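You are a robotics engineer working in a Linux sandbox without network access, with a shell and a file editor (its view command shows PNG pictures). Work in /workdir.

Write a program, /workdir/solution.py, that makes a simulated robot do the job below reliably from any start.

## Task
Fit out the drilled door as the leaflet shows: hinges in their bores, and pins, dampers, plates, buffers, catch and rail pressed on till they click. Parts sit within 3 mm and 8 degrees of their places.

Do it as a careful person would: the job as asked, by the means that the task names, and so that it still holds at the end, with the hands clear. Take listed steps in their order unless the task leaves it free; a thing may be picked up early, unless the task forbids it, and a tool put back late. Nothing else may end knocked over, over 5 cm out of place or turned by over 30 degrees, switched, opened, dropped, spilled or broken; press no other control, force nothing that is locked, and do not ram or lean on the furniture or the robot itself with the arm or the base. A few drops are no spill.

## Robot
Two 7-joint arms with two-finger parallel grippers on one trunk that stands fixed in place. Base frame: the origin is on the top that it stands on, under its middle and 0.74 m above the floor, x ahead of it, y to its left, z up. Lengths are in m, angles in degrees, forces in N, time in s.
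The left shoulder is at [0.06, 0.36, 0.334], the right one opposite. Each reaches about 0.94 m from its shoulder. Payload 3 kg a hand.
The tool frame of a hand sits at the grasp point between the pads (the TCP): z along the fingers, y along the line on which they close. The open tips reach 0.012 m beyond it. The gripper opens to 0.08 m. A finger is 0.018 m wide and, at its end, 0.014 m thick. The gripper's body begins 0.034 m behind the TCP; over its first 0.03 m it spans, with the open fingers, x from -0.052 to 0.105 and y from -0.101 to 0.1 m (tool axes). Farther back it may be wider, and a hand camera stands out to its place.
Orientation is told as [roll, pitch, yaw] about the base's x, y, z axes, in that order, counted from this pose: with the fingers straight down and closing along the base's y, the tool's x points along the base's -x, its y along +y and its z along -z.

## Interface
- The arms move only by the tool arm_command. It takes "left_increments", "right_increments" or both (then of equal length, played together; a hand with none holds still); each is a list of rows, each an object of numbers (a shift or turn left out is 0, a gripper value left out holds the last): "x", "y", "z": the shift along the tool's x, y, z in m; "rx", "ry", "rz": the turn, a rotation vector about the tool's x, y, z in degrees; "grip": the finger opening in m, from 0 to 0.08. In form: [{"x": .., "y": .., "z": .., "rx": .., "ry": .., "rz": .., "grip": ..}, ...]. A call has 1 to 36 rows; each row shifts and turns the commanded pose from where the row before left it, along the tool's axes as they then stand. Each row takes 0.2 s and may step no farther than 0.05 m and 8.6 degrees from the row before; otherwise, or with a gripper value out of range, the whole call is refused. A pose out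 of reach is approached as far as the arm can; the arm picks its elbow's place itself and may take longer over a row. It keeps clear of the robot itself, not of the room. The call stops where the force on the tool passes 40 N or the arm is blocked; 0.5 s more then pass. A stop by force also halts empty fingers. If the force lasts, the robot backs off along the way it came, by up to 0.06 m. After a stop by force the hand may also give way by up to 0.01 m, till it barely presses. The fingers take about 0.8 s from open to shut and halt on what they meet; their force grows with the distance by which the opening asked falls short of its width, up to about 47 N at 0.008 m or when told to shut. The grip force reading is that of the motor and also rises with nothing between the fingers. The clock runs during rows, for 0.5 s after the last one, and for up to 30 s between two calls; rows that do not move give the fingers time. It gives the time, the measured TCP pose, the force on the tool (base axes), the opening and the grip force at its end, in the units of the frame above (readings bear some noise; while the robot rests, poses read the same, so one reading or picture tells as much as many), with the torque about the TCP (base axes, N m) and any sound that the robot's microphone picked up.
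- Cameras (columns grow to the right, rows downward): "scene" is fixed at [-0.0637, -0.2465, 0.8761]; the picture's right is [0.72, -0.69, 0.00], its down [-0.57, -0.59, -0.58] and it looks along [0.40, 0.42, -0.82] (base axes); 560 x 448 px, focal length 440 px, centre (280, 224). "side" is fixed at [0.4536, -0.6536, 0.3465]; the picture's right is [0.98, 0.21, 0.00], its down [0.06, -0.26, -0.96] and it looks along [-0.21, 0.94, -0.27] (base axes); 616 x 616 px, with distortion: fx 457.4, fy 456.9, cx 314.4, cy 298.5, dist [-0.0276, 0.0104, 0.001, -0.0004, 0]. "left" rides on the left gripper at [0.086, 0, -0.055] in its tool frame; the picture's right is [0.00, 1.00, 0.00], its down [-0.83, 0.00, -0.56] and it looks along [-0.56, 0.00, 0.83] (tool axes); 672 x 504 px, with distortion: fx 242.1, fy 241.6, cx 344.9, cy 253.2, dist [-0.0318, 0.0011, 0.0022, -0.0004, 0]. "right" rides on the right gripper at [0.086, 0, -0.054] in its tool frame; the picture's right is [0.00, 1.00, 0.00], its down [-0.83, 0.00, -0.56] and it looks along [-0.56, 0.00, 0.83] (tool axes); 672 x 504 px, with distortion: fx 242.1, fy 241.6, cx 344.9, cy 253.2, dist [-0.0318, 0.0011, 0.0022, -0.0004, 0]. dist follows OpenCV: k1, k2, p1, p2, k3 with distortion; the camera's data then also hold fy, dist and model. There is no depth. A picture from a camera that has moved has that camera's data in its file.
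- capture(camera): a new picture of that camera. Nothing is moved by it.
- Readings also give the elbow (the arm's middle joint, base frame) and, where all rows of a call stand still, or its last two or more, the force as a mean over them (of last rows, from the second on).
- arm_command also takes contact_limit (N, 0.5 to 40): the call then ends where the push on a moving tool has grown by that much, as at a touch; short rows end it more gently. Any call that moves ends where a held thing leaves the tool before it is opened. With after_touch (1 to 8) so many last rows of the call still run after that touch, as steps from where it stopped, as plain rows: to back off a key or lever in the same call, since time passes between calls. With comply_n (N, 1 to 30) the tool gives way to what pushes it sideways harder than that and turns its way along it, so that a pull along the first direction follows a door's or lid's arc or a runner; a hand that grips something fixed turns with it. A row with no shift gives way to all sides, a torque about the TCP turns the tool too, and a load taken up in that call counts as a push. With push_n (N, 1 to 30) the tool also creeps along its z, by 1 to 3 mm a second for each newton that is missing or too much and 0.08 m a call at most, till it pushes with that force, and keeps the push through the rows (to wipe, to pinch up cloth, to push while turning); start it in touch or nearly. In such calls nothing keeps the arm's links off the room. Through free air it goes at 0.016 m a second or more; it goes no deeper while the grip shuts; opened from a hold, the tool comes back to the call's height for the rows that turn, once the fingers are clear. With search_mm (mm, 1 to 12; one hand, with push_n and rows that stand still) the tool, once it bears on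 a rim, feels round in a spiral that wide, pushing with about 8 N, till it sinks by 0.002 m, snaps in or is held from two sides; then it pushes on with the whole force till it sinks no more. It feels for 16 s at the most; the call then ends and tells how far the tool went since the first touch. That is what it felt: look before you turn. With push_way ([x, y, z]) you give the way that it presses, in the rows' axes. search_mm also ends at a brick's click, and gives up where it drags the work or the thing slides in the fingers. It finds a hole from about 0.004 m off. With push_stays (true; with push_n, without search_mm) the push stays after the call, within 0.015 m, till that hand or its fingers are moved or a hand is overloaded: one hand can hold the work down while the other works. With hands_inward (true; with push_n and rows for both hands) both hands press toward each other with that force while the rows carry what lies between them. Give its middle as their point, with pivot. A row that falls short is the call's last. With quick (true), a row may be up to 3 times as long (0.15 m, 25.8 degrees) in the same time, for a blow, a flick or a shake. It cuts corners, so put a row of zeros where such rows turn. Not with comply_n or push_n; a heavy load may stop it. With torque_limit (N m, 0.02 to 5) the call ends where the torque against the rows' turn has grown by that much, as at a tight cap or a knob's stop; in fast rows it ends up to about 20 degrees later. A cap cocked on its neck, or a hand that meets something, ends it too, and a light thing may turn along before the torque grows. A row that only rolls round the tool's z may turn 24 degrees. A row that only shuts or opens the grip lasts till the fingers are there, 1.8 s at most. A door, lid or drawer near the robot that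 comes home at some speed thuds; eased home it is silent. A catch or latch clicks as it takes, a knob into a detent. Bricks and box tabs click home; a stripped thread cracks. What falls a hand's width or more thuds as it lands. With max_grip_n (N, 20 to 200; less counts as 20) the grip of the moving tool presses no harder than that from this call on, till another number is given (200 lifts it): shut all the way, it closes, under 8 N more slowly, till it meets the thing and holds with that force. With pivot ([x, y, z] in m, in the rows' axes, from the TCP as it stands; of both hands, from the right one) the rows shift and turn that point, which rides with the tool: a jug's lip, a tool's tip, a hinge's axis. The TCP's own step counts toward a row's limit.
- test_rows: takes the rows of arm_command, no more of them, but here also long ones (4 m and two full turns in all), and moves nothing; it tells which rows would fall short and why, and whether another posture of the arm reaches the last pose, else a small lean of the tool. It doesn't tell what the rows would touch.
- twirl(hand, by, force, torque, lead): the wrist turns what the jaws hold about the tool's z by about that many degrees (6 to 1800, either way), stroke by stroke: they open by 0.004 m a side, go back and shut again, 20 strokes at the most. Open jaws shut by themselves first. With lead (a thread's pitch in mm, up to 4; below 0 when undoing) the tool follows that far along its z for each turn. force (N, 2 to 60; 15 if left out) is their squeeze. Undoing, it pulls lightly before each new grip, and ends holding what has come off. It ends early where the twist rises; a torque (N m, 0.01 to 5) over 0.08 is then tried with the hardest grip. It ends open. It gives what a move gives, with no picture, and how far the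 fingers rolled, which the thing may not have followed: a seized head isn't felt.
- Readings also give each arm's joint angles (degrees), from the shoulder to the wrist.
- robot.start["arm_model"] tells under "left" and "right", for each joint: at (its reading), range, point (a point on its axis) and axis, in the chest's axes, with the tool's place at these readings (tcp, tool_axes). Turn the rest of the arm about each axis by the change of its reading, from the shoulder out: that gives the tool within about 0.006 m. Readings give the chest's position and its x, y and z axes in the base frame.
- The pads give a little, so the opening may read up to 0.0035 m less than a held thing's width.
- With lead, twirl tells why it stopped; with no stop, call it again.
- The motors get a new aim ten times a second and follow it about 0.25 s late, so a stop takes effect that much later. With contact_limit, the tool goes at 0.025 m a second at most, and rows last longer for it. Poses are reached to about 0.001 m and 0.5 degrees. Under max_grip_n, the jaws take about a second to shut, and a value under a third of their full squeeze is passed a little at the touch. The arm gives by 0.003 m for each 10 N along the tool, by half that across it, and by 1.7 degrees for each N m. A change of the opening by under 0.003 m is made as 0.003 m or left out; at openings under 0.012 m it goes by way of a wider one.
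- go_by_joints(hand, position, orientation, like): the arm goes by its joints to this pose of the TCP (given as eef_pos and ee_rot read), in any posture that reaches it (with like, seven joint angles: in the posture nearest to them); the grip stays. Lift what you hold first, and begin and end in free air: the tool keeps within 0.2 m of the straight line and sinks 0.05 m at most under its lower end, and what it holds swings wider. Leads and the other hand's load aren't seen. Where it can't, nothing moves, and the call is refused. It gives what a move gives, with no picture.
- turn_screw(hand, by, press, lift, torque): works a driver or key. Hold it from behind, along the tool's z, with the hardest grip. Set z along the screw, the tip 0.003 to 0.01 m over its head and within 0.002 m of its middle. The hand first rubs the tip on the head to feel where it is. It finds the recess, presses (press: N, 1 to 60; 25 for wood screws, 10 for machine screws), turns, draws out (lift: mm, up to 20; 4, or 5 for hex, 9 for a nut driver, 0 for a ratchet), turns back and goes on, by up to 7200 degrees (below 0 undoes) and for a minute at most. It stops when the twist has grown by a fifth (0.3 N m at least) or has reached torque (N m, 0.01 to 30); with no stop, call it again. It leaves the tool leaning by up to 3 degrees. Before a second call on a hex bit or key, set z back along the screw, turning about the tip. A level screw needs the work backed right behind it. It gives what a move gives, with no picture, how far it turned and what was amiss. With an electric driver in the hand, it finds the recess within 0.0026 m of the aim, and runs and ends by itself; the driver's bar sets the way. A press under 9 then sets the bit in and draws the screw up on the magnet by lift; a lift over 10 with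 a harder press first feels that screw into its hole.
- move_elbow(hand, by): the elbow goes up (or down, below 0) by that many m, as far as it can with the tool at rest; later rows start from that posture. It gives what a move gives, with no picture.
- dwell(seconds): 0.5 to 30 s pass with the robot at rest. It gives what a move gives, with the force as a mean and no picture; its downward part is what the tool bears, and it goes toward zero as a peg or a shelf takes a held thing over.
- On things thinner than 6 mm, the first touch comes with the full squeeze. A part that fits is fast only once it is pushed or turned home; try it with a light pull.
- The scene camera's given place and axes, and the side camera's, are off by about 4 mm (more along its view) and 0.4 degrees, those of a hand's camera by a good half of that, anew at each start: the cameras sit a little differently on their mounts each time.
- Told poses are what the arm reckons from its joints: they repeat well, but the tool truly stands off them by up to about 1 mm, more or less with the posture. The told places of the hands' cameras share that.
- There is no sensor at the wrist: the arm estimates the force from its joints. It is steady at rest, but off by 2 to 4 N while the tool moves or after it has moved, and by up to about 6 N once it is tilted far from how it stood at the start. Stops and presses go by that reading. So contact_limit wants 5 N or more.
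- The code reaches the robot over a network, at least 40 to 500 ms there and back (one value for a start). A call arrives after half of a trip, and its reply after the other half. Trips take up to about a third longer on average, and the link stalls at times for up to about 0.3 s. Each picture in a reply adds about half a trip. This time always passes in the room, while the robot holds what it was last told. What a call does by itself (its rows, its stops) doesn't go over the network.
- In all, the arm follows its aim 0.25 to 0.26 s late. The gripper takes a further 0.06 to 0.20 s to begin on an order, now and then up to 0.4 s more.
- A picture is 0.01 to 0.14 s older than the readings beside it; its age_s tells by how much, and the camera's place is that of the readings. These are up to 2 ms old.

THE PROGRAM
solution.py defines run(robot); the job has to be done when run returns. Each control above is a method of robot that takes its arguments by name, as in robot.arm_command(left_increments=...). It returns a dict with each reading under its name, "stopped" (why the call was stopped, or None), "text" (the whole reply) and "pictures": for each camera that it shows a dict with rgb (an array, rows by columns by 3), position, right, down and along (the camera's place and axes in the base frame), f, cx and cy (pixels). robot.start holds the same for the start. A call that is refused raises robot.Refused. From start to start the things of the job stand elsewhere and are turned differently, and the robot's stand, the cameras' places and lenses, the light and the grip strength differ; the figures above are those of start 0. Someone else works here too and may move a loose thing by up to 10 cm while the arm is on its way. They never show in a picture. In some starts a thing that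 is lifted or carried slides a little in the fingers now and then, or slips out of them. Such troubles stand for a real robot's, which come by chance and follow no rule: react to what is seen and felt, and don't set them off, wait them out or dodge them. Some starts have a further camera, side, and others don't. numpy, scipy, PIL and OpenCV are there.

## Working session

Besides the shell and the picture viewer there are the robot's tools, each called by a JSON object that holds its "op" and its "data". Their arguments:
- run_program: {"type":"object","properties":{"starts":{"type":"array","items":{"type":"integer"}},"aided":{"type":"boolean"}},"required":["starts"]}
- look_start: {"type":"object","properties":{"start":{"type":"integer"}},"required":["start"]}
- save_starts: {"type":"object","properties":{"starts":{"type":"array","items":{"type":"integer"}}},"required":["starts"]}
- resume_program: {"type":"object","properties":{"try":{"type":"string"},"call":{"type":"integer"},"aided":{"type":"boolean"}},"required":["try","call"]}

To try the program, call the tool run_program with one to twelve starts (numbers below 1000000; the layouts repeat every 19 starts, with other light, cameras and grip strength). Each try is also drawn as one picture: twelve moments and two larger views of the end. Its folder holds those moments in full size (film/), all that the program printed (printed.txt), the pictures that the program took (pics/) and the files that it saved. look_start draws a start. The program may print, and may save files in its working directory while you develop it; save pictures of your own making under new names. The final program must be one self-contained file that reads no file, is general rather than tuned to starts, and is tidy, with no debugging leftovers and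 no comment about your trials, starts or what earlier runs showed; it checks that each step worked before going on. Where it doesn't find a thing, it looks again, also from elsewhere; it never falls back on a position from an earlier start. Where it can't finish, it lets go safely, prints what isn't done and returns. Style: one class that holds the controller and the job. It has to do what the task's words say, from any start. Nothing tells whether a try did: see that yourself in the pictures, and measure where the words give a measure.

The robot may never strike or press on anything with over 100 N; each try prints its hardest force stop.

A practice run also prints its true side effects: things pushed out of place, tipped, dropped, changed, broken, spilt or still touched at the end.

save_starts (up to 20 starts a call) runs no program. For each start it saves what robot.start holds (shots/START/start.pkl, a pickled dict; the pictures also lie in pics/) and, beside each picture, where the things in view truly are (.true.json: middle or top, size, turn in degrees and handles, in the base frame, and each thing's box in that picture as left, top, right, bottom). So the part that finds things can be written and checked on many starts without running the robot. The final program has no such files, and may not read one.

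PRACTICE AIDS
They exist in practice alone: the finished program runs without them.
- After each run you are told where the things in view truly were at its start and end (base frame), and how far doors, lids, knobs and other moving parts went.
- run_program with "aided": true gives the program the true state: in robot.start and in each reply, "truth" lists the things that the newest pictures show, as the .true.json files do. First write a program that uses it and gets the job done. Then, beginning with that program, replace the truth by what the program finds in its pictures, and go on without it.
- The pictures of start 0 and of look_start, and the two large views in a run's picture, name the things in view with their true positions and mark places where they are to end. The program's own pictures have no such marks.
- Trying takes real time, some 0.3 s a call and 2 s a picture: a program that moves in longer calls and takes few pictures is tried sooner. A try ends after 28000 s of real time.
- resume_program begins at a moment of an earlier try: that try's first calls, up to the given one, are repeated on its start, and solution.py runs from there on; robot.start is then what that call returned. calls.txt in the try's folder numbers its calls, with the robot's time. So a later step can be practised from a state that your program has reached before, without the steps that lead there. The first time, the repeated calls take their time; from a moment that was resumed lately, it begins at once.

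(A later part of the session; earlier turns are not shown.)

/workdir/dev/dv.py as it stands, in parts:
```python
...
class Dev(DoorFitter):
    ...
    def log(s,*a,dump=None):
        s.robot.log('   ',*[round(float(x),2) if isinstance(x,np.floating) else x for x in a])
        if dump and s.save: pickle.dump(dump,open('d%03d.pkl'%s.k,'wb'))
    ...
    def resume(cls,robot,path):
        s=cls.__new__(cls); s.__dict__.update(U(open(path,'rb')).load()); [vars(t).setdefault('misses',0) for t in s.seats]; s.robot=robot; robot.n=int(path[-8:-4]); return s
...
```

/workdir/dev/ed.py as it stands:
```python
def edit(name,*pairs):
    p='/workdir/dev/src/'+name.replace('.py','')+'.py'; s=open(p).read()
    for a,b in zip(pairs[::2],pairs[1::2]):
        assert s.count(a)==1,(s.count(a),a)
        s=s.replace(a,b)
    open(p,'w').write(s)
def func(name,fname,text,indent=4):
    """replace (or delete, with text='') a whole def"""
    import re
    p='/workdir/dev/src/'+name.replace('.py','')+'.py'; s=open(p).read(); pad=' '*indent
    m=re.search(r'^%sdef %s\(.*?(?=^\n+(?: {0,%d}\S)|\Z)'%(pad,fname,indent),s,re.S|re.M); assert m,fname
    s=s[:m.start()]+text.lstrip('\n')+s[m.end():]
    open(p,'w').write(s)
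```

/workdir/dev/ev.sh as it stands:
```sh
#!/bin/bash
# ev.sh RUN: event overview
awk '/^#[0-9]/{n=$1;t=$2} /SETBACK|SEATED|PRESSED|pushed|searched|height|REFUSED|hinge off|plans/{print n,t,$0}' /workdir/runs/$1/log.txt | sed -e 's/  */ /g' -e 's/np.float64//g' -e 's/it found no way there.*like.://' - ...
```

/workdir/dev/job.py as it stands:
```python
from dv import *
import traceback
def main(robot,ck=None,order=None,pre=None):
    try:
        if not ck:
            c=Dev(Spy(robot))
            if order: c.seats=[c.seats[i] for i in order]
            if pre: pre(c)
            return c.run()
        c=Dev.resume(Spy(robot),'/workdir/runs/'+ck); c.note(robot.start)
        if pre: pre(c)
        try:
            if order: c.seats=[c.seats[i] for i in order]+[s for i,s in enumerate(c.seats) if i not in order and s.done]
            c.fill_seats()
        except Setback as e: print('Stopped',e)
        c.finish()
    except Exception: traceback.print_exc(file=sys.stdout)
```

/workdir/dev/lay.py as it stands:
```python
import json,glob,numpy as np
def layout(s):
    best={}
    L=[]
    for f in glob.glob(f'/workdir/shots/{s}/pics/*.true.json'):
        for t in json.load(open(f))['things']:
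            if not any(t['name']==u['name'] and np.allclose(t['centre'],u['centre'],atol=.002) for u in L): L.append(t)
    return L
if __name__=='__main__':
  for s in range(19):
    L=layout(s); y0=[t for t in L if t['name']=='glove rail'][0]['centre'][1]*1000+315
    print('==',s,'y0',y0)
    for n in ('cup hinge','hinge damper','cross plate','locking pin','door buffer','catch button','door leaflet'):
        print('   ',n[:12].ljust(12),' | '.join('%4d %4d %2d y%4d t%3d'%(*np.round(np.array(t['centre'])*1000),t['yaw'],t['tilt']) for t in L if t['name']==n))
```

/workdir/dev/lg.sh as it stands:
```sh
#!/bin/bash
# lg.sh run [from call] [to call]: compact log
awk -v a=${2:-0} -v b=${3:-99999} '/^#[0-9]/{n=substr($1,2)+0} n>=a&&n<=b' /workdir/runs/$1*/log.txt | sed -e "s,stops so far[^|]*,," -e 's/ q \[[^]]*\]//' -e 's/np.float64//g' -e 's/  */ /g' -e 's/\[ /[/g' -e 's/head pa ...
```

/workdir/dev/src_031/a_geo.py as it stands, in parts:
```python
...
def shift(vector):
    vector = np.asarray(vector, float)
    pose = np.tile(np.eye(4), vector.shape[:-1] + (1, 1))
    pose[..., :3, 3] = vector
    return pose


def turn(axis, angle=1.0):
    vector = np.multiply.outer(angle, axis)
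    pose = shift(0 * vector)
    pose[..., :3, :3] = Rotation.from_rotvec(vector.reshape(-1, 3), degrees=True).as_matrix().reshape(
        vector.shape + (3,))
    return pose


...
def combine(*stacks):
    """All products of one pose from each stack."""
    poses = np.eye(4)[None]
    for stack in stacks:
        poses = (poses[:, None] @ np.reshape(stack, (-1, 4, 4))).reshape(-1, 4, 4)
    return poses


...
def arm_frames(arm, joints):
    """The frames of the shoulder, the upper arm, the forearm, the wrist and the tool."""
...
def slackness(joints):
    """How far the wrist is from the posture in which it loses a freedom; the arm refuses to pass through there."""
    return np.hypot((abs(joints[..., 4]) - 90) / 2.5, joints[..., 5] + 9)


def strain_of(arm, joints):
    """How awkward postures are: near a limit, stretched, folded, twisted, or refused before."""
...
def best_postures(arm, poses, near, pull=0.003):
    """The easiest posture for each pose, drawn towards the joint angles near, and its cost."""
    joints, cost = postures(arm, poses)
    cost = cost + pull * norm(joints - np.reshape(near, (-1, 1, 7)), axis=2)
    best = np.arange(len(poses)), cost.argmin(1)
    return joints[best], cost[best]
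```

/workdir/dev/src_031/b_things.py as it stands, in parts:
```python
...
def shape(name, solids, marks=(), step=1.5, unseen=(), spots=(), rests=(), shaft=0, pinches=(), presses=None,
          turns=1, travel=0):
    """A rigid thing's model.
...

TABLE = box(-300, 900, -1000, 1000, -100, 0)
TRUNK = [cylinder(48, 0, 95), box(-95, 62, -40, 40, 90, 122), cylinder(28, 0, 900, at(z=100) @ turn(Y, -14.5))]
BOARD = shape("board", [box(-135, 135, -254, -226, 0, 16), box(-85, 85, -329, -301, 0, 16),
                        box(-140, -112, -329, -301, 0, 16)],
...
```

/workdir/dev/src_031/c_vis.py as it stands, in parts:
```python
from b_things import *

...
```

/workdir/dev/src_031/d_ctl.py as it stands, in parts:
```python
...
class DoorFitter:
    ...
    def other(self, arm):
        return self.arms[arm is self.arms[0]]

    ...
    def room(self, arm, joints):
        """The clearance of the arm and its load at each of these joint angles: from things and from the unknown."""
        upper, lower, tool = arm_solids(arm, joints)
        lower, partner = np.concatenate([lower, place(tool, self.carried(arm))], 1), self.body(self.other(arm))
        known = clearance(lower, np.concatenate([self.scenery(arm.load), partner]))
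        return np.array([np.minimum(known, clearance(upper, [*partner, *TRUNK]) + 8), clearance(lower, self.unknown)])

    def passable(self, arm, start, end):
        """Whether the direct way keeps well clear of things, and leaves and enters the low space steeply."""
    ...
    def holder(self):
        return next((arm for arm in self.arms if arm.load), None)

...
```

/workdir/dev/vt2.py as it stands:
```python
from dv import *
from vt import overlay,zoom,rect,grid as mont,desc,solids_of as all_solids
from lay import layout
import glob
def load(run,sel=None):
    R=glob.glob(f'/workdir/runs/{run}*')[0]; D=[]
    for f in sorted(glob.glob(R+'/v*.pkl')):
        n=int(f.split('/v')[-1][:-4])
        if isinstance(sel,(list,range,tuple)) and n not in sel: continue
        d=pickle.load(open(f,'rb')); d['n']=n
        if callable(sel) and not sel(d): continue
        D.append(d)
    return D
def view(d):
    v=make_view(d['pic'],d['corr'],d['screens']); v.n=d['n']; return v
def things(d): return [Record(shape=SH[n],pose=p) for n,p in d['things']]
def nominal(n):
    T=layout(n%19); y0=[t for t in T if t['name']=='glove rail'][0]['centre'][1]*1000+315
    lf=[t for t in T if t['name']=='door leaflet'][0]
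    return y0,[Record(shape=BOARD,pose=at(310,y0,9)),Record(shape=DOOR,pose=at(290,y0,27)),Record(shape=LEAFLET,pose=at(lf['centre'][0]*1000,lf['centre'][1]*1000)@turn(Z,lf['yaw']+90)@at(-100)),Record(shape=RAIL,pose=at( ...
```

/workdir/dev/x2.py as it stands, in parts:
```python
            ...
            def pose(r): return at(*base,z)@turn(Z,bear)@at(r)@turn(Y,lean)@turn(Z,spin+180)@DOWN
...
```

View /workdir/pics/a.png

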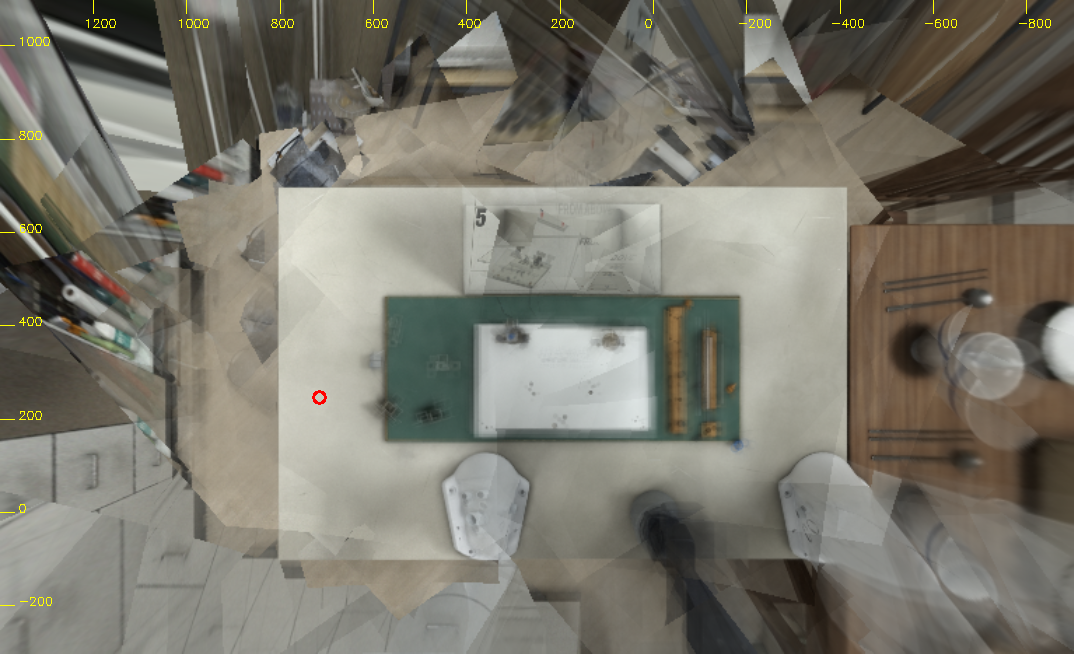

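```bash
cd /workdir/dev; cat > x25.py <<'E'
import glob,re,pickle,numpy as np,os
NM={'hinge':'cup hinge','damper':'hinge damper','plate':'cross plate','pin':'locking pin','buffer':'door buffer','catch':'catch button','rail':'glove rail'}
num=lambda s:np.array([float(x) for x in s.split()])
for f in sorted(glob.glob('/workdir/runs/0[23][0-9]_start*/log.txt')):
    L=open(f).read().split('\n'); R=os.path.dirname(f)
    for i,l in enumerate(L):
        m=re.search(r'SETBACK the (\w+) has slipped',l)
        if not m: continue
        calls=[x for x in L[:i] if re.match(r'#\d',x)]
        p=num(re.search(r'-> \[([^\]]*)\]',calls[-1]).group(1)); p0=num(re.search(r'-> \[([^\]]*)\]',calls[-2]).group(1)); t=int(re.search(r' t(\d+)',calls[-1]).group(1))
        tg=[int(re.search(r' t(\d+)',x).group(1)) for x in calls if 'x1 [0.0]' in x][-1]
        vb=[int(x.split()[1]) for x in L[:i] if x.strip().startswith('view')][-4:]; va=[int(x.split()[1]) for x in L[i:] if x.strip().startswith('view')][:7]
        def tr(vs):
            o=[]
            for v in vs:
                try: o+=[np.array(t['centre'])*1000 for t in pickle.load(open(R+'/v%03d.pkl'%v,'rb'))['truth'] or () if t['name']==NM[m.group(1)]]
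                except Exception: pass
            return o
        b=tr(vb); a=[x for x in tr(va) if all(np.linalg.norm(x-y)>2.5 for y in b)]
        q=min(a,key=lambda x:np.linalg.norm(x-p)) if a else None
        print(os.path.basename(R),m.group(1),'dt',t-tg,'from',p0.round(),'hand',p.round(),'lands',None if q is None else q.round(),'dist',None if q is None else round(np.linalg.norm((q-p)[:2])))
E
python3 x25.py | sed 's/\. / /g; s/\.\]/]/g; s/  */ /g'
```

```text
020_start28 pin dt 7 from [235 -86 133] hand [225 -91 104] lands [259 -69 15] dist 40
020_start28 pin dt 7 from [320 200 105] hand [315 132 191] lands [230 300 33] dist 188
020_start28 plate dt 3 from [233 440 70] hand [250 462 102] lands [220 449 19] dist 33
020_start30 pin dt 10 from [376 39 159] hand [328 181 107] lands [197 299 33] dist 176
020_start31 pin dt 14 from [ 361 -117 134] hand [ 363 -112 131] lands [ 397 -109 15] dist 34
020_start37 hinge dt 3 from [331 374 103] hand [350 375 156] lands [353 373 44] dist 4
020_start37 pin dt 6 from [323 70 107] hand [313 10 143] lands [264 -24 38] dist 60
024_start33 damper dt 3 from [273 491 23] hand [272 490 79] lands [217 517 11] dist 61
024_start33 buffer dt 7 from [ 443 -116 132] hand [415 -68 129] lands [423 -87 16] dist 20
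024_start33 buffer dt 12 from [ 371 -157 176] hand [ 423 -220 224] lands [ 458 -186 19] dist 48
024_start33 rail dt 2 from [ 310 -218 62] hand [ 311 -218 84] lands None dist None
024_start38 plate dt 5 from [230 410 120] hand [303 418 152] lands [393 413 19] dist 90
024_start38 plate dt 2 from [395 412 24] hand [396 412 58] lands [390 413 19] dist 6
024_start41 buffer dt 15 from [446 245 134] hand [424 202 131] lands [440 163 16] dist 42
024_start60 buffer dt 11 from [ 335 -636 381] hand [260 1 140] lands [214 -38 34] dist 61
024_start60 rail dt 132 from [263 -97 91] hand [ 249 -110 144] lands [233 -98 36] dist 20
025_start60 rail dt 79 from [274 -34 186] hand [275 -73 192] lands [ 262 -188 33] dist 116
027_start49 buffer dt 3 from [ 268 -167 55] hand [ 267 -167 97] lands [ 269 -170 16] dist 4
027_start56 damper dt 7 from [320 496 118] hand [344 433 149] lands [391 382 20] dist 70
027_start56 plate dt 24 from [396 84 197] hand [341 53 176] lands [336 18 37] dist 35
027_start56 catch dt 7 from [ 449 -238 118] hand [202 97 142] lands [194 98 36] dist 8
027_start56 rail dt 7 from [ 311 -217 141] hand [280 80 139] lands [256 80 33] dist 24
027_start60 buffer dt 12 from [136 6 166] hand [161 21 147] lands [105 15 10] dist 56
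027_start60 rail dt 17 from [267 -98 94] hand [267 -99 92] lands None dist None
027_start79 pin dt 16 from [ 336 -105 108] hand [ 323 -105 68] lands [ 319 -107 33] dist 4
029_start62 pin dt 11 from [302 203 160] hand [265 152 177] lands [247 139 33] dist 22
029_start62 pin dt 8 from [309 193 106] hand [316 106 216] lands [230 -7 15] dist 142
029_start67 damper dt 8 from [ 92 540 112] hand [164 500 129] lands [222 596 11] dist 112
029_start67 buffer dt 4 from [ 515 -212 45] hand [ 514 -227 86] lands [ 520 -217 7] dist 11
029_start75 pin dt 18 from [384 -4 198] hand [354 171 120] lands [305 189 33] dist 52
029_start75 buffer dt 2 from [322 86 42] hand [322 86 72] lands [307 115 34] dist 33
030_start68 pin dt 2 from [272 -85 24] hand [272 -85 52] lands None dist None
030_start68 damper dt 7 from [324 610 109] hand [396 435 181] lands [340 333 43] dist 117
030_start70 pin dt 6 from [ 78 84 106] hand [273 182 123] lands [252 138 33] dist 48
030_start73 hinge dt 4 from [564 432 45] hand [564 454 107] lands [598 436 16] dist 39
031_start68 damper dt 10 from [148 549 141] hand [246 715 183] lands [ 815 1083 -729] dist 678
031_start82 pin dt 12 from [290 41 204] hand [301 79 198] lands [97 23 6] dist 211
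031_start82 plate dt 4 from [229 338 67] hand [262 351 110] lands [270 338 19] dist 16
031_start85 damper dt 5 from [452 472 86] hand [463 472 112] lands [458 472 20] dist 5
031_start87 damper dt 12 from [304 207 211] hand [333 188 181] lands [437 186 20] dist 104
031_start88 hinge dt 3 from [325 384 102] hand [345 384 155] lands [376 429 25] dist 55
031_start88 pin dt 5 from [326 92 105] hand [328 88 104] lands [336 87 33] dist 8
031_start88 buffer dt 6 from [324 -39 156] hand [324 -16 147] lands [322 -25 37] dist 9
031_start91 damper dt 2 from [504 361 21] hand [505 361 65] lands None dist None
```

```bash
cd /workdir/dev; cat > x26.py <<'E'
from vt2 import *
import re,os,sys
class Rb: n=0; truth=None; log=lambda s,*a:None
num=lambda s:np.array([float(x) for x in s.replace(',',' ').split()])
out=[]
for f in sorted(sum([glob.glob('/workdir/runs/%s_start*/log.txt'%r) for r in sys.argv[1:]],[])):
    R=os.path.dirname(f); c=Dev.resume(Rb(),sorted(glob.glob(R+'/ck*'))[0]); y0=c.board.pose[1,3]; A={a.name[0].upper():a for a in c.arms}
    st={h:dict(load=False,q=None,tr=[]) for h in 'LR'}
    for l in open(f):
        m=re.match(r'#(\d+) t(\d+) w\d+ ([LR]) (.*)gap (\S+) q \[([^\]]*)\]',l)
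        if not m: continue
        s=st[m.group(3)]; q=num(m.group(6)); gap=float(m.group(5))
        if s['load'] and 'J err' in l:
            p=arm_frames(A[m.group(3)],np.linspace(s['q'],q,8))[-1][:,:3,3]
            mg=np.min([610-abs(p[:,1]-y0),700-p[:,0],p[:,0]+100],0)-p[:,2]; s['tr'].append((mg.min(),p[:,2].max(),int(m.group(1)),p[mg.argmin()].round(),mg[0]))
        if re.search(r'x1 \[0\.0\]',l) and gap>1.5: s['load']=True; s['tr']=[]; s['n']=int(m.group(1))
        elif s['load'] and (re.search(r'x1 \[[1-9]',l) or gap<1.5):
            s['load']=False
            if s['tr']: w=min(s['tr'],key=lambda t:t[0]); out.append((os.path.basename(R),s['n'],round(w[0]),round(max(t[1] for t in s['tr'])),w[2],w[3],round(s['tr'][0][4]),len(s['tr'])))
        s['q']=q
M=np.array([o[2] for o in out]); H=np.array([o[3] for o in out])
print(len(out),'margin',np.percentile(M,[0,1,3,10,25,50]),'height',np.percentile(H,[25,50,75,90,97,100]))
for o in sorted(out,key=lambda o:o[2])[:28]: print(*o)
E
python3 x26.py 029 030 031
```

```text
896 margin [-281.  -144.5  -86.2    3.5   78.   126. ] height [152.8 192.5 217.  240.5 301.  408. ]
029_start66 670 -281 384 690 [598. 237. 384.] 110 17
030_start73 602 -269 327 608 [641. 193. 327.] 241 6
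031_start83 462 -227 354 466 [444. 611. 270.] 56 6
030_start76 936 -221 326 942 [ 323. -349.  288.] 127 6
029_start65 659 -195 281 663 [375. 619. 281.] 81 5
029_start62 130 -190 408 140 [489. 441. 401.] 113 10
029_start62 670 -189 321 674 [569. 408. 319.] 6 4
029_start62 809 -160 389 815 [475. 297. 386.] 92 11
029_start75 837 -155 332 844 [ 405. -338.  332.] 108 4
031_start85 400 -144 316 404 [547. 313. 297.] 214 4
031_start91 597 -141 327 601 [455. 526. 319.] 86 5
029_start67 697 -135 282 702 [553. 158. 282.] 243 5
030_start72 713 -135 357 717 [470. 507. 334.] 94 6
031_start88 117 -129 193 121 [387. 648. 186.] 61 5
030_start73 178 -123 300 182 [523. 354. 300.] -14 2
029_start64 580 -117 218 586 [609. 496. 208.] 250 12
029_start62 720 -115 299 727 [516. 460. 299.] 227 5
030_start71 683 -109 256 689 [558. 252. 251.] 265 6
031_start84 541 -108 214 544 [281. 644. 170.] 63 6
029_start97 500 -105 186 503 [448. 523. 186.] 46 3
031_start86 94 -98 319 97 [479. 185. 319.] 33 6
029_start58 858 -96 300 864 [497. -23. 299.] 273 6
031_start68 399 -94 183 404 [246. 717. 183.] 132 2
031_start86 593 -94 254 598 [540. 271. 254.] 214 4
030_start70 583 -92 253 589 [540. 389. 253.] 152 7
031_start91 639 -92 258 645 [539. 403. 253.] 202 5
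030_start76 802 -87 299 807 [489. 151. 297.] 113 4
031_start91 472 -86 260 477 [238. 555. 236.] 105 5
```

```bash
cd /workdir/dev; cat > e1.py <<'E'
from ed import *
func('d_ctl','route','''
    def peril(self, arm, joints):
        """Roughly the odds that the load would roll off the table if it fell at each of these joint angles."""
        if not arm.load:
            return np.zeros(joints.shape[:-1])
        spots = arm_frames(arm, joints)[-1][..., :3, 3]
        inside = (TABLE_TOP - abs(spots - self.board.pose[:3, 3])[..., :2]).min(-1)
        return np.exp(-np.maximum(inside, 0) / np.maximum(0.4 * spots[..., 2], 1))

    def waypoints(self, arm, ends):
        """Free postures that could lie on a way between two others."""
        tools = arm_frames(arm, ends)[-1]
        raised = combine(shift(np.outer([25, 50, 80, 120, 200], Z)), tools)
        backed = (tools @ shift(np.outer([40, 100], -Z))[:, None]).reshape(-1, 4, 4)
        spots = self.random.uniform([250, -350, 120], [480, 350, 400], (60, 3)) + arm.shoulder * Y / 2
        aloft = shift(spots) @ turn(Z, self.random.uniform(-150, 150, 60)) @ DOWN
        between = np.linspace(*ends, 7)[1:-1].repeat(8, 0) + self.random.normal(0, 8, (40, 7))
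        arched = arm_frames(arm, between)[-1]
        arched[:, 2, 3] = np.maximum(arched[:, 2, 3], self.random.uniform(130, 330, 40))
        nodes, cost = best_postures(arm, np.concatenate([raised, backed, aloft, arched]),
                                    np.concatenate([np.tile(ends, (37, 1)), between]), pull=0.05)
        nodes = nodes[np.isfinite(cost) & (slackness(nodes) > 17)]
        bent = np.concatenate([nodes[:10], np.linspace(*ends, 9)])
        bent = bent[(bent[:, 5] < 20) & (abs(bent[:, 4]) > 60)]
        bent[:, 5] = 20
        nodes = np.concatenate([nodes, bent])
        if arm.load:
            low = self.random.permutation(np.linspace(*ends, 5000)) + self.random.normal(0, 22, (5000, 7))
            low = low[(arm_frames(arm, low)[-1][:, 2, 3] > 105) & (self.peril(arm, low) < 0.012)
                      & (strain_of(arm, low) < 8) & (slackness(low) > 17)]
            nodes = np.concatenate([nodes, low[:200]])
        return nodes[(self.room(arm, nodes).T > [10, 0]).all(1)]

    def route(self, arm, goal):
        """Joint angles to pass through on a free way to the goal, or None. A load is kept low over the table."""
        ends = np.array([arm.joints, goal])
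        peril = self.peril(arm, np.linspace(*ends, 9))
        if peril.mean() < peril[[0, -1]].mean() + 0.004 and self.passable(arm, *ends):
            return [goal]
        nodes = np.concatenate([ends, self.waypoints(arm, ends)])
        heights = arm_frames(arm, nodes)[-1][:, 2, 3]
        toll = np.minimum(10 * strain_of(arm, nodes), 200) + heights / (4 if arm.load else 20)
        toll[1] = 0
        queue, reached = [(0, 0, [0])], set()
        while queue:
            _, spent, path = heapq.heappop(queue)
            if path[-1] in reached or len(path) > 1 and not self.passable(arm, *nodes[path[-2:]]):
                continue
            if path[-1] == 1:
                return list(nodes[path[1:]])
            reached.add(path[-1])
            peril = self.peril(arm, np.linspace(nodes[path[-1]], nodes, 7)).mean(0)
            totals = spent + norm(nodes - nodes[path[-1]], axis=1) * (1 + 60 * peril) + toll
            for i in set(range(len(nodes))) - reached if len(path) < 6 else ():
                heapq.heappush(queue, (totals[i] + norm(nodes[i] - goal), totals[i], path + [i]))
''')
edit('b_things','TABLE = box(-300, 900, -1000, 1000, -100, 0)\n','TABLE = box(-300, 900, -1000, 1000, -100, 0)\nTABLE_TOP = np.array([390, 610])\n')
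E
python3 e1.py; cat > x27.py <<'E'
from vt2 import *
import re,os,sys,time
class Rb: n=0; truth=None; log=lambda s,*a:None
num=lambda s:np.array([float(x) for x in s.replace(',',' ').split()])
out=[]
for f in sorted(sum([glob.glob('/workdir/runs/%s*/log.txt'%r) for r in sys.argv[1:]],[])):
    R=os.path.dirname(f); cks=sorted(glob.glob(R+'/ck*')); calls=[]
    for l in open(f):
        m=re.match(r'#(\d+) t(\d+) w\d+ ([LR]) (.*)gap (\S+) q \[([^\]]*)\]',l)
        if m: calls.append((int(m.group(1)),m.group(3),'J err' in l,num(m.group(6)),float(m.group(5))))
        elif 'REFUSED' in l: calls.append(None)
    for ck in cks:
        c=Dev.resume(Rb(),ck); arm=c.holder()
        if not arm: continue
        h=arm.name[0].upper(); n=int(ck[-8:-4]); seq=[]; q=arm.joints
        i=next((i for i,k in enumerate(calls) if k and k[0]>n),None)
        for k in calls[i:] if i else ():
            if k is None: continue
            if k[1]!=h:
                if seq: break
                o=c.other(arm); o.joints=k[3]; o.pose=arm_frames(o,k[3])[-1]
            elif k[2]: seq.append(k[3])
            elif seq: break
            else: q=k[3]
        if not seq or k is None or k[4]<1.5: continue
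        rel=inv(arm.pose)@arm.load.pose; arm.joints=q; arm.pose=arm_frames(arm,q)[-1]; arm.load.pose=arm.pose@rel; arm.balks=0
        def score(r):
            r=np.array([q,*r]); tr=np.linspace(r[:-1],r[1:],9); d=abs(np.diff(r,axis=0)).max(1)/30+1
            return (c.peril(arm,tr).mean(0)*d).sum(),d.sum(),arm_frames(arm,tr)[-1][...,2,3].max()
        t=time.time(); r=c.route(arm,seq[-1]); t=time.time()-t
        out.append((os.path.basename(R),n,score(seq),r and score(r),t,c.peril(arm,np.array([q,seq[-1]]))))
ok=[o for o in out if o[3]]
print(len(out),len(ok),'old',np.mean([o[2] for o in ok],0)*[1000,1,1],'new',np.mean([o[3] for o in ok],0)*[1000,1,1],'cpu',np.percentile([o[4] for o in out],[50,90,100]))
for o in sorted(ok,key=lambda o:-max(o[2][0],o[3][0]))[:14]: print(o[0],o[1],np.array(o[2])*[1000,1,1],np.array(o[3])*[1000,1,1],round(o[4],1),o[5]*1000)
E
(python3 x27.py 030 > /tmp/a 2>&1 &  python3 x27.py 031 > /tmp/b 2>&1; wait); cat /tmp/a /tmp/b
```

```text
328 328 old [121.8   6.6 189.4] new [ 27.8   5.6 176. ] cpu [ 0.1  0.7 15.1]
030_start73 605 [3035.    11.2  327.5] [123.3   9.6 297.7] 0.4 [150.9   2. ]
030_start73 151 [2968.9   25.1  176.8] [457.1   3.3 122. ] 0.0 [ 54.1 323.8]
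030_start76 937 [2740.8   14.6  325.5] [ 16.5   7.3 169. ] 0.2 [5.6 1.6]
030_start72 714 [1616.4   16.7  356.9] [ 36.7  10.4 179.2] 0.2 [11.6  1.7]
030_start71 684 [1331.9   14.7  256. ] [ 18.5   9.6 156.1] 0.3 [0.5 1.2]
030_start68 401 [1087.    16.3  240.6] [116.1  10.8 181.9] 3.3 [138.8   0.3]
030_start73 179 [1055.4    8.6  299.5] [188.9   8.6 170.5] 0.7 [111.7   5.6]
030_start70 731 [742.9  13.5 312.8] [ 23.6  11.5 219.7] 1.4 [16.7  0.9]
030_start76 804 [689.3   9.9 298.9] [ 24.6   9.6 226. ] 2.4 [25.9  0.9]
030_start73 666 [632.4  13.2 173.1] [ 38.4  10.6 173.1] 0.1 [5.1 4.3]
030_start97 700 [630.7   8.5 349.3] [ 43.1   8.5 221.6] 1.0 [ 2.2 17.4]
030_start97 129 [626.8   7.6 267.9] [194.    9.4 182.7] 0.4 [49.2  6.7]
030_start70 584 [606.1  17.5 252.7] [ 63.8  11.  170.6] 0.9 [8.9 1.6]
030_start70 585 [606.1  17.5 252.7] [ 33.6  11.3 170.6] 1.3 [8.9 1.6]
309 309 old [117.1   6.5 188. ] new [ 25.6   5.5 174.7] cpu [ 0.1  0.7 10.8]
031_start83 463 [3716.4   14.6  354.1] [ 34.6   9.6 140.8] 0.2 [23.1  1.7]
031_start85 401 [1692.4   11.6  315.6] [ 12.3  11.4 146.8] 0.9 [0.7 0.1]
031_start88 118 [1395.5   12.1  193.3] [109.3  10.2 172.8] 0.2 [30.5  5.3]
031_start91 598 [1332.    13.   326.9] [ 41.4   8.1 182.3] 0.2 [13.8  2.6]
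031_start82 917 [1085.2   57.1  207.3] [ 23.9   7.7 154.2] 0.3 [0.5 0.5]
031_start91 642 [973.8   9.3 258.4] [ 74.5   8.4 258.4] 0.3 [68.3  0.8]
031_start84 542 [971.5  13.8 214.1] [ 41.7   9.4 166.2] 0.6 [19.3  1.2]
031_start84 633 [921.3  10.1 241.9] [ 33.    9.1 228.2] 0.5 [31.7  1.3]
031_start81 97 [765.5  12.2 227.1] [114.6  12.  200. ] 0.2 [6.7 8.9]
031_start86 594 [747.1   9.5 254.7] [ 19.8   9.1 149.2] 0.5 [1.4 1.1]
031_start87 903 [656.8  14.5 362.3] [ 12.9   8.  134.2] 0.2 [6.9 1.6]
031_start89 119 [646.9   7.  202.2] [ 66.2   7.1 161.2] 0.3 [22.4  6.4]
031_start87 779 [611.3  13.9 318.9] [ 37.5  12.  224. ] 1.9 [27.2  1. ]
031_start88 89 [597.3  26.2 221. ] [100.8   9.  167.3] 1.0 [ 5.3 18.5]
```

```bash
cd /workdir/dev; W=230 ./ev.sh 031_start82 | grep -v REFUSED | cut -c1-230; W=200 ./lg.sh 031_start82 130 620 | grep -E "inspect |TRUTH|reached|SETBACK|x1 \[0.0\]" | sed -e 's/ F \[[^]]*\]//' | cut -c1-130 | head -90
```

```text
 plan hinge; height -0.3 of 12; pushed -0.3 [0.5 0.1] 0;#102 t240 SEATED hinge True
 plan hinge; height 0.67 of 12; pushed 0.67 [0.4 0.8] 0;#154 t331 SEATED hinge True
 plan pin;#172 t371 SETBACK the pin has been moved
 plan pin; plan pin; height 7.39 of 12.3; pushed 3.98 [0.3 3.3] 0;#257 t528 SEATED pin False
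#268 t548 PRESSED pin 5.13 0 False
#279 t570 SETBACK the pin does not click
#296 t607 PRESSED pin 4.7 0 False
#306 t626 SETBACK the pin does not click
#322 t660 PRESSED pin 0.99 1 False
 plan pin; height 8.12 of 12.3; pushed 0.75 [0.3 0.3] 1;#354 t718 SEATED pin True
 plan pin;#372 t753 SETBACK the fingers do not close on the pin
#381 t768 SETBACK the pin is not where it was
 plan pin;#407 t832 SETBACK the fingers do not close on the pin
 plan pin;#439 t898 SETBACK the fingers do not close on the pin
 plan pin;#458 t932 SETBACK the fingers do not close on the pin
 plan pin;#470 t976 SETBACK the pin has been moved
 plan pin;#490 t1011 SETBACK the fingers do not close on the pin
 plan pin;#518 t1065 SETBACK the fingers do not close on the pin
 plan pin; plan pin;#565 t1193 SETBACK the fingers do not close on the pin
 plan pin;#591 t1242 SETBACK the pin has slipped away
 plan pin; height 6.12 of 12.3; pushed 0.51 [-0.1 0.6] 1;#657 t1367 SEATED pin True
#695 t1455 SETBACK no pin within reach
 plan pin; plan pin; height 9.66 of 12.3; pushed 0.72 [-0. -1.4] 1;#775 t1616 SEATED pin True
 height 1.93 of 48; pushed 0.83 [0.3 0.3] 1;#812 t1687 SEATED damper True
 plan damper; height 47.23 of 48; searched 0.9 [0. 1.5]; pushed -0.52 [0.4 1.4] 1;#847 t1750 SEATED damper True
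 plan plate; height 1.4 of 26; pushed -0.13 [1.6 0.3] 1;#886 t1824 SEATED plate True
 plan plate;#918 t1886 SETBACK the plate has slipped away
 plan plate; height 0.5 of 26; pushed 0.09 [1.9 0.6] 0;#993 t2028 SEATED plate False
#1006 t2050 PRESSED plate 0.99 0 False
#1012 t2061 SETBACK the plate does not click
 plan plate; height 1.78 of 26; pushed -0.12 [2.3 1. ] 1;#1066 t2168 SEATED plate True
 plan buffer; plan buffer; height 1.27 of 9.1; pushed -0.44 [0.5 0.2] 1;#1156 t2334 SEATED buffer True
 plan buffer; plan buffer;#1204 t2421 SETBACK the fingers do not close on the buffer
 plan buffer; height 1.58 of 9.1; pushed 0.1 [-0. -0.5] 1;#1256 t2510 SEATED buffer True
 plan catch; height 1.25 of 12; pushed -0.45 [-0.8 1.1] 1;#1288 t2568 SEATED catch True
 plan rail; height 0.57 of 11; pushed -0.72 [-0.3 -0.8] 1;#1323 t2640 SEATED rail True
 reached [-0. 0.5 0.5] [-0.1 0. 0.2]
#139 t306 R [0 0 0] x1 [0.0] -> [353.5 -145. 216.7] [4.7 72.1 -53.5] gap 15.4 
 TRUTH hinge [380. -11. 125.] yaw -90.0 tilt 4 mine-true [-0.9 -0.6 0.6] my tilt 4 yaw -90
 TRUTH hinge [379. -11. 75.] yaw -90.0 tilt 0 mine-true [-0.6 -0.6 0.4] my tilt 1 yaw -90
 TRUTH hinge [380. -10. 50.] yaw -90.0 tilt 6 mine-true [-3.6 -0.1 -0.5] my tilt 0 yaw -90
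 inspect pin pin 53.16 0.02 [175.7 -188.7 15.5]
 TRUTH pin [175. -187. 15.] yaw 104.0 tilt 90 mine-true [0.7 -1.7 0.5] my tilt 90 yaw -77
 SETBACK the pin has been moved
 inspect pin pin 46.56 -0.03 [328.7 -173.4 15.4]
 TRUTH pin [329. -173. 15.] yaw -15.0 tilt 90 mine-true [-0.3 -0.4 0.4] my tilt 90 yaw -14
 reached [0.4 -0.3 0.2] [-0. 0. -0.1]
#195 t417 R [0 0 0] x1 [0.0] -> [326.4 -181.9 25.7] [0.1 30. 74.3] gap 10.9 
 inspect pin pin 65.35 0.01 [312.9 96. 33.6]
 TRUTH pin [314. 97. 33.] yaw 39.0 tilt 90 mine-true [-1.1 -1. 0.6] my tilt 90 yaw -170
 reached [0.1 0.1 0.2] [0.2 0.1 0.1]
#224 t471 L [0 0 0] x1 [0.0] -> [309. 101.9 43.3] [-0.2 15.2 -51. ] gap 6.1 
 reached [0.7 0.7 0. ] [-0.1 0. 0.1]
#239 t496 R [0 0 0] x1 [0.0] -> [369.2 -113. 235.9] [4.1 56.3 -70. ] gap 10.9 
 TRUTH pin [370. 236. 101.] yaw -122.0 tilt 3 mine-true [-0.9 -0.8 0.6] my tilt 1 yaw -15
 TRUTH pin [371. 224. 53.] yaw -122.0 tilt 3 mine-true [-1.4 -0.2 0.2] my tilt 1 yaw -15
 TRUTH pin [371. 225. 33.] yaw -122.0 tilt 4 mine-true [-0.6 -1.7 -5.2] my tilt 0 yaw -90
#259 t531 R [0 0 0] x1 [0.0] -> [368.6 232. 67.9] [-0.3 15.5 90. ] gap 0.0 
 inspect pin pin 48.81 1.0 [372.5 224.1 32.5]
 SETBACK the pin does not click
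#282 t579 R [0 0 0] x1 [0.0] -> [336. -635.5 381.3] [0. 0. -45.1] gap 0.0 
 inspect pin pin 48.24 1.0 [372.6 224.3 32.1]
 SETBACK the pin does not click
#309 t635 R [0 0 0] x1 [0.0] -> [335.6 -635.8 381.3] [0.2 -0.1 -45. ] gap 0.0 
 inspect pin pin 56.96 1.0 [287.6 -145.8 23.6]
 TRUTH pin [287. -145. 24.] yaw -90.0 tilt 0 mine-true [0.6 -0.8 -0.4] my tilt 0 yaw -90
 reached [-0.3 0.1 0.2] [0.3 0.1 -0. ]
#342 t698 L [0 0 0] x1 [0.0] -> [282.1 -144.4 40. ] [-0.3 0. 165.2] gap 10.9 
 TRUTH pin [383. 163. 102.] yaw 1.0 tilt 2 mine-true [0.7 -0.7 0.6] my tilt 3 yaw -0
 TRUTH pin [371. 177. 53.] yaw 1.0 tilt 3 mine-true [0.8 -1.8 0.4] my tilt 1 yaw -0
 TRUTH pin [373. 178. 28.] yaw 1.0 tilt 2 mine-true [-0. -2.1 -0.4] my tilt 0 yaw -90
 inspect pin pin 48.7 -0.02 [238. -186.4 15.8]
 TRUTH pin [238. -185. 15.] yaw 141.0 tilt 90 mine-true [-0. -1.4 0.8] my tilt 90 yaw -37
 reached [-0.1 0.3 -9.1] [0.1 0.1 -0.1]
 SETBACK the fingers do not close on the pin
 inspect pin plate -16.56 -0.07 [184.1 -181.7 9. ]
 SETBACK the pin is not where it was
 inspect pin pin 56.67 0.02 [207.6 -184.3 15.2]
 TRUTH pin [207. -183. 15.] yaw 92.0 tilt 90 mine-true [0.6 -1.3 0.2] my tilt 90 yaw -88
 reached [-0.2 -0.2 -13.5] [-0.2 0.1 -0.3]
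 SETBACK the fingers do not close on the pin
 inspect pin pin 52.39 -0.03 [237.2 -185.7 15.7]
 TRUTH pin [238. -185. 15.] yaw 141.0 tilt 90 mine-true [-0.8 -0.7 0.7] my tilt 90 yaw -39
 reached [-1.5 -1. -0. ] [-0.2 -0.1 -0.1]
#437 t895 L [0 0 0] x1 [0.0] -> [238.9 -188.9 26.7] [5.3 27.4 110. ] gap 0.0 
 SETBACK the fingers do not close on the pin
 inspect pin pin 58.25 -0.01 [207.6 -184.2 15.9]
 TRUTH pin [207. -183. 15.] yaw 92.0 tilt 90 mine-true [0.6 -1.2 0.9] my tilt 90 yaw -268
 reached [0.2 -0.2 -13.1] [0.2 0. 0.2]
 SETBACK the fingers do not close on the pin
 inspect pin pin 24.06 -0.08 [234.3 -173.5 14.4]
 TRUTH pin [231. -171. 15.] yaw 81.0 tilt 77 mine-true [3.3 -2.5 -0.6] my tilt 90 yaw -172
#468 t973 L [0 0 0] x1 [0.0] -> [213. -144. 113.2] [6.4 -21.1 -147.8] gap 0.0 
 SETBACK the pin has been moved
 inspect pin pin 57.39 -0.01 [207.4 -184.3 15.6]
 TRUTH pin [207. -183. 15.] yaw 92.0 tilt 90 mine-true [0.4 -1.3 0.6] my tilt 90 yaw -269
 reached [-0.1 -0.4 -12.8] [0. -0.2 -0.1]
 SETBACK the fingers do not close on the pin
 inspect pin pin 51.77 0.01 [206.5 -183.8 15.4]
 TRUTH pin [207. -183. 15.] yaw 92.0 tilt 90 mine-true [-0.5 -0.8 0.4] my tilt 90 yaw -82
 reached [-0.4 0.4 -13.3] [-0.1 -0.3 -0.1]
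 SETBACK the fingers do not close on the pin
 inspect pin pin 52.08 0.18 [231.6 -172.4 14.9]
 TRUTH pin [231. -171. 15.] yaw 81.0 tilt 77 mine-true [0.6 -1.4 -0.1] my tilt 79 yaw -172
#529 t1110 L [0 0 0] x1 [0.0] -> [294.4 -197.1 120.6] [-5.7 3. 27.2] gap 0.0 
 reached [0.3 0.3 0.2] [-0.4 0.1 0.1]
 inspect pin pin 55.08 -0.03 [207.7 -184.3 15.9]
 TRUTH pin [207. -183. 15.] yaw 92.0 tilt 90 mine-true [0.7 -1.3 0.9] my tilt 90 yaw -269
 reached [-0.2 -0.3 -12.7] [-0. 0.1 0.3]
 SETBACK the fingers do not close on the pin
 inspect pin pin 51.99 0.01 [244.3 -190.6 15.7]
 TRUTH pin [244. -190. 15.] yaw -6.0 tilt 90 mine-true [0.3 -0.6 0.7] my tilt 90 yaw -185
 reached [-0.1 0.8 0.1] [0.1 0.2 -0.1]
#585 t1230 L [0 0 0] x1 [0.0] -> [244.6 -179.5 24.1] [-0.1 0.2 82.9] gap 6.1 
 SETBACK the pin has slipped away
 inspect pin pin 58.59 -0.02 [207.5 -184.3 15.3]
 TRUTH pin [207. -183. 15.] yaw 92.0 tilt 90 mine-true [0.5 -1.3 0.3] my tilt 90 yaw -268
```

```bash
cd /workdir; ls; ls dev dev/src; wc -l dev/src/*; cat dev/launcher.py; ls runs | tail -15
```

```text
dev
pics
runs
shots
solution.py
start0
dev:
__pycache__
base.py
build.py
c2left.npy
cal0.py
closeup.py
col2.py
collect.py
crop.py
d2.py
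devkit.py
dims.py
dm2.py
dv.py
e1.py
e2.py
e3.py
e4.py
e5.py
ed.py
ev.sh
ex.py
fake.py
g1.py
g2.py
g3.py
g4.py
g5.py
g6.py
gv.py
he.py
ht.py
ht2.py
ht3.py
ht4.py
ih.py
job.py
kin.py
launcher.py
lay.py
leafrect.py
lf.py
lg.sh
lint.py
log.txt
mont.py
mv.py
nudge_b.txt
nudge_d.txt
pf.py
pk.py
pr.sh
pt.py
rf.py
rf2.py
rf3.py
rf4.py
rf5.py
rf6.py
rf7.py
rt.py
rt2.py
s1.py
s2.py
sl.py
sol_019.py
src
src_014
src_017
src_020
src_023
src_024
src_026
src_029
src_030
src_031
src_v1
st.py
st2.py
t1.py
t10.py
t11.py
t12.py
t13.py
t14.py
t15.py
t16.py
t17.py
t2.py
t3.py
t4.py
t5.py
t6.py
t7.py
t8.py
t9.py
tb.py
vis0.py
vt.py
vt2.py
x1.py
x10.py
x11.py
x12.py
x13.py
x14.py
x15.py
x16.py
x17.py
x18.py
x19.py
x2.py
x20.py
x21.py
x22.py
x23.py
x24.py
x25.py
x26.py
x27.py
x3.py
x4.py
x5.py
x6.py
x7.py

dev/src:
__pycache__
a_geo.py
b_things.py
c_vis.py
d_ctl.py
      0 dev/src/__pycache__
    227 dev/src/a_geo.py
    222 dev/src/b_things.py
    320 dev/src/c_vis.py
   1089 dev/src/d_ctl.py
   1858 total
import sys; sys.path.insert(0,'/workdir/dev')
from job import main
def run(robot): main(robot)
030_start76
030_start77
030_start97
031_start68
031_start81
031_start82
031_start83
031_start84
031_start85
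031_start86
031_start87
031_start88
031_start89
031_start90
031_start91wc: dev/src/__pycache__: Is a directory
```

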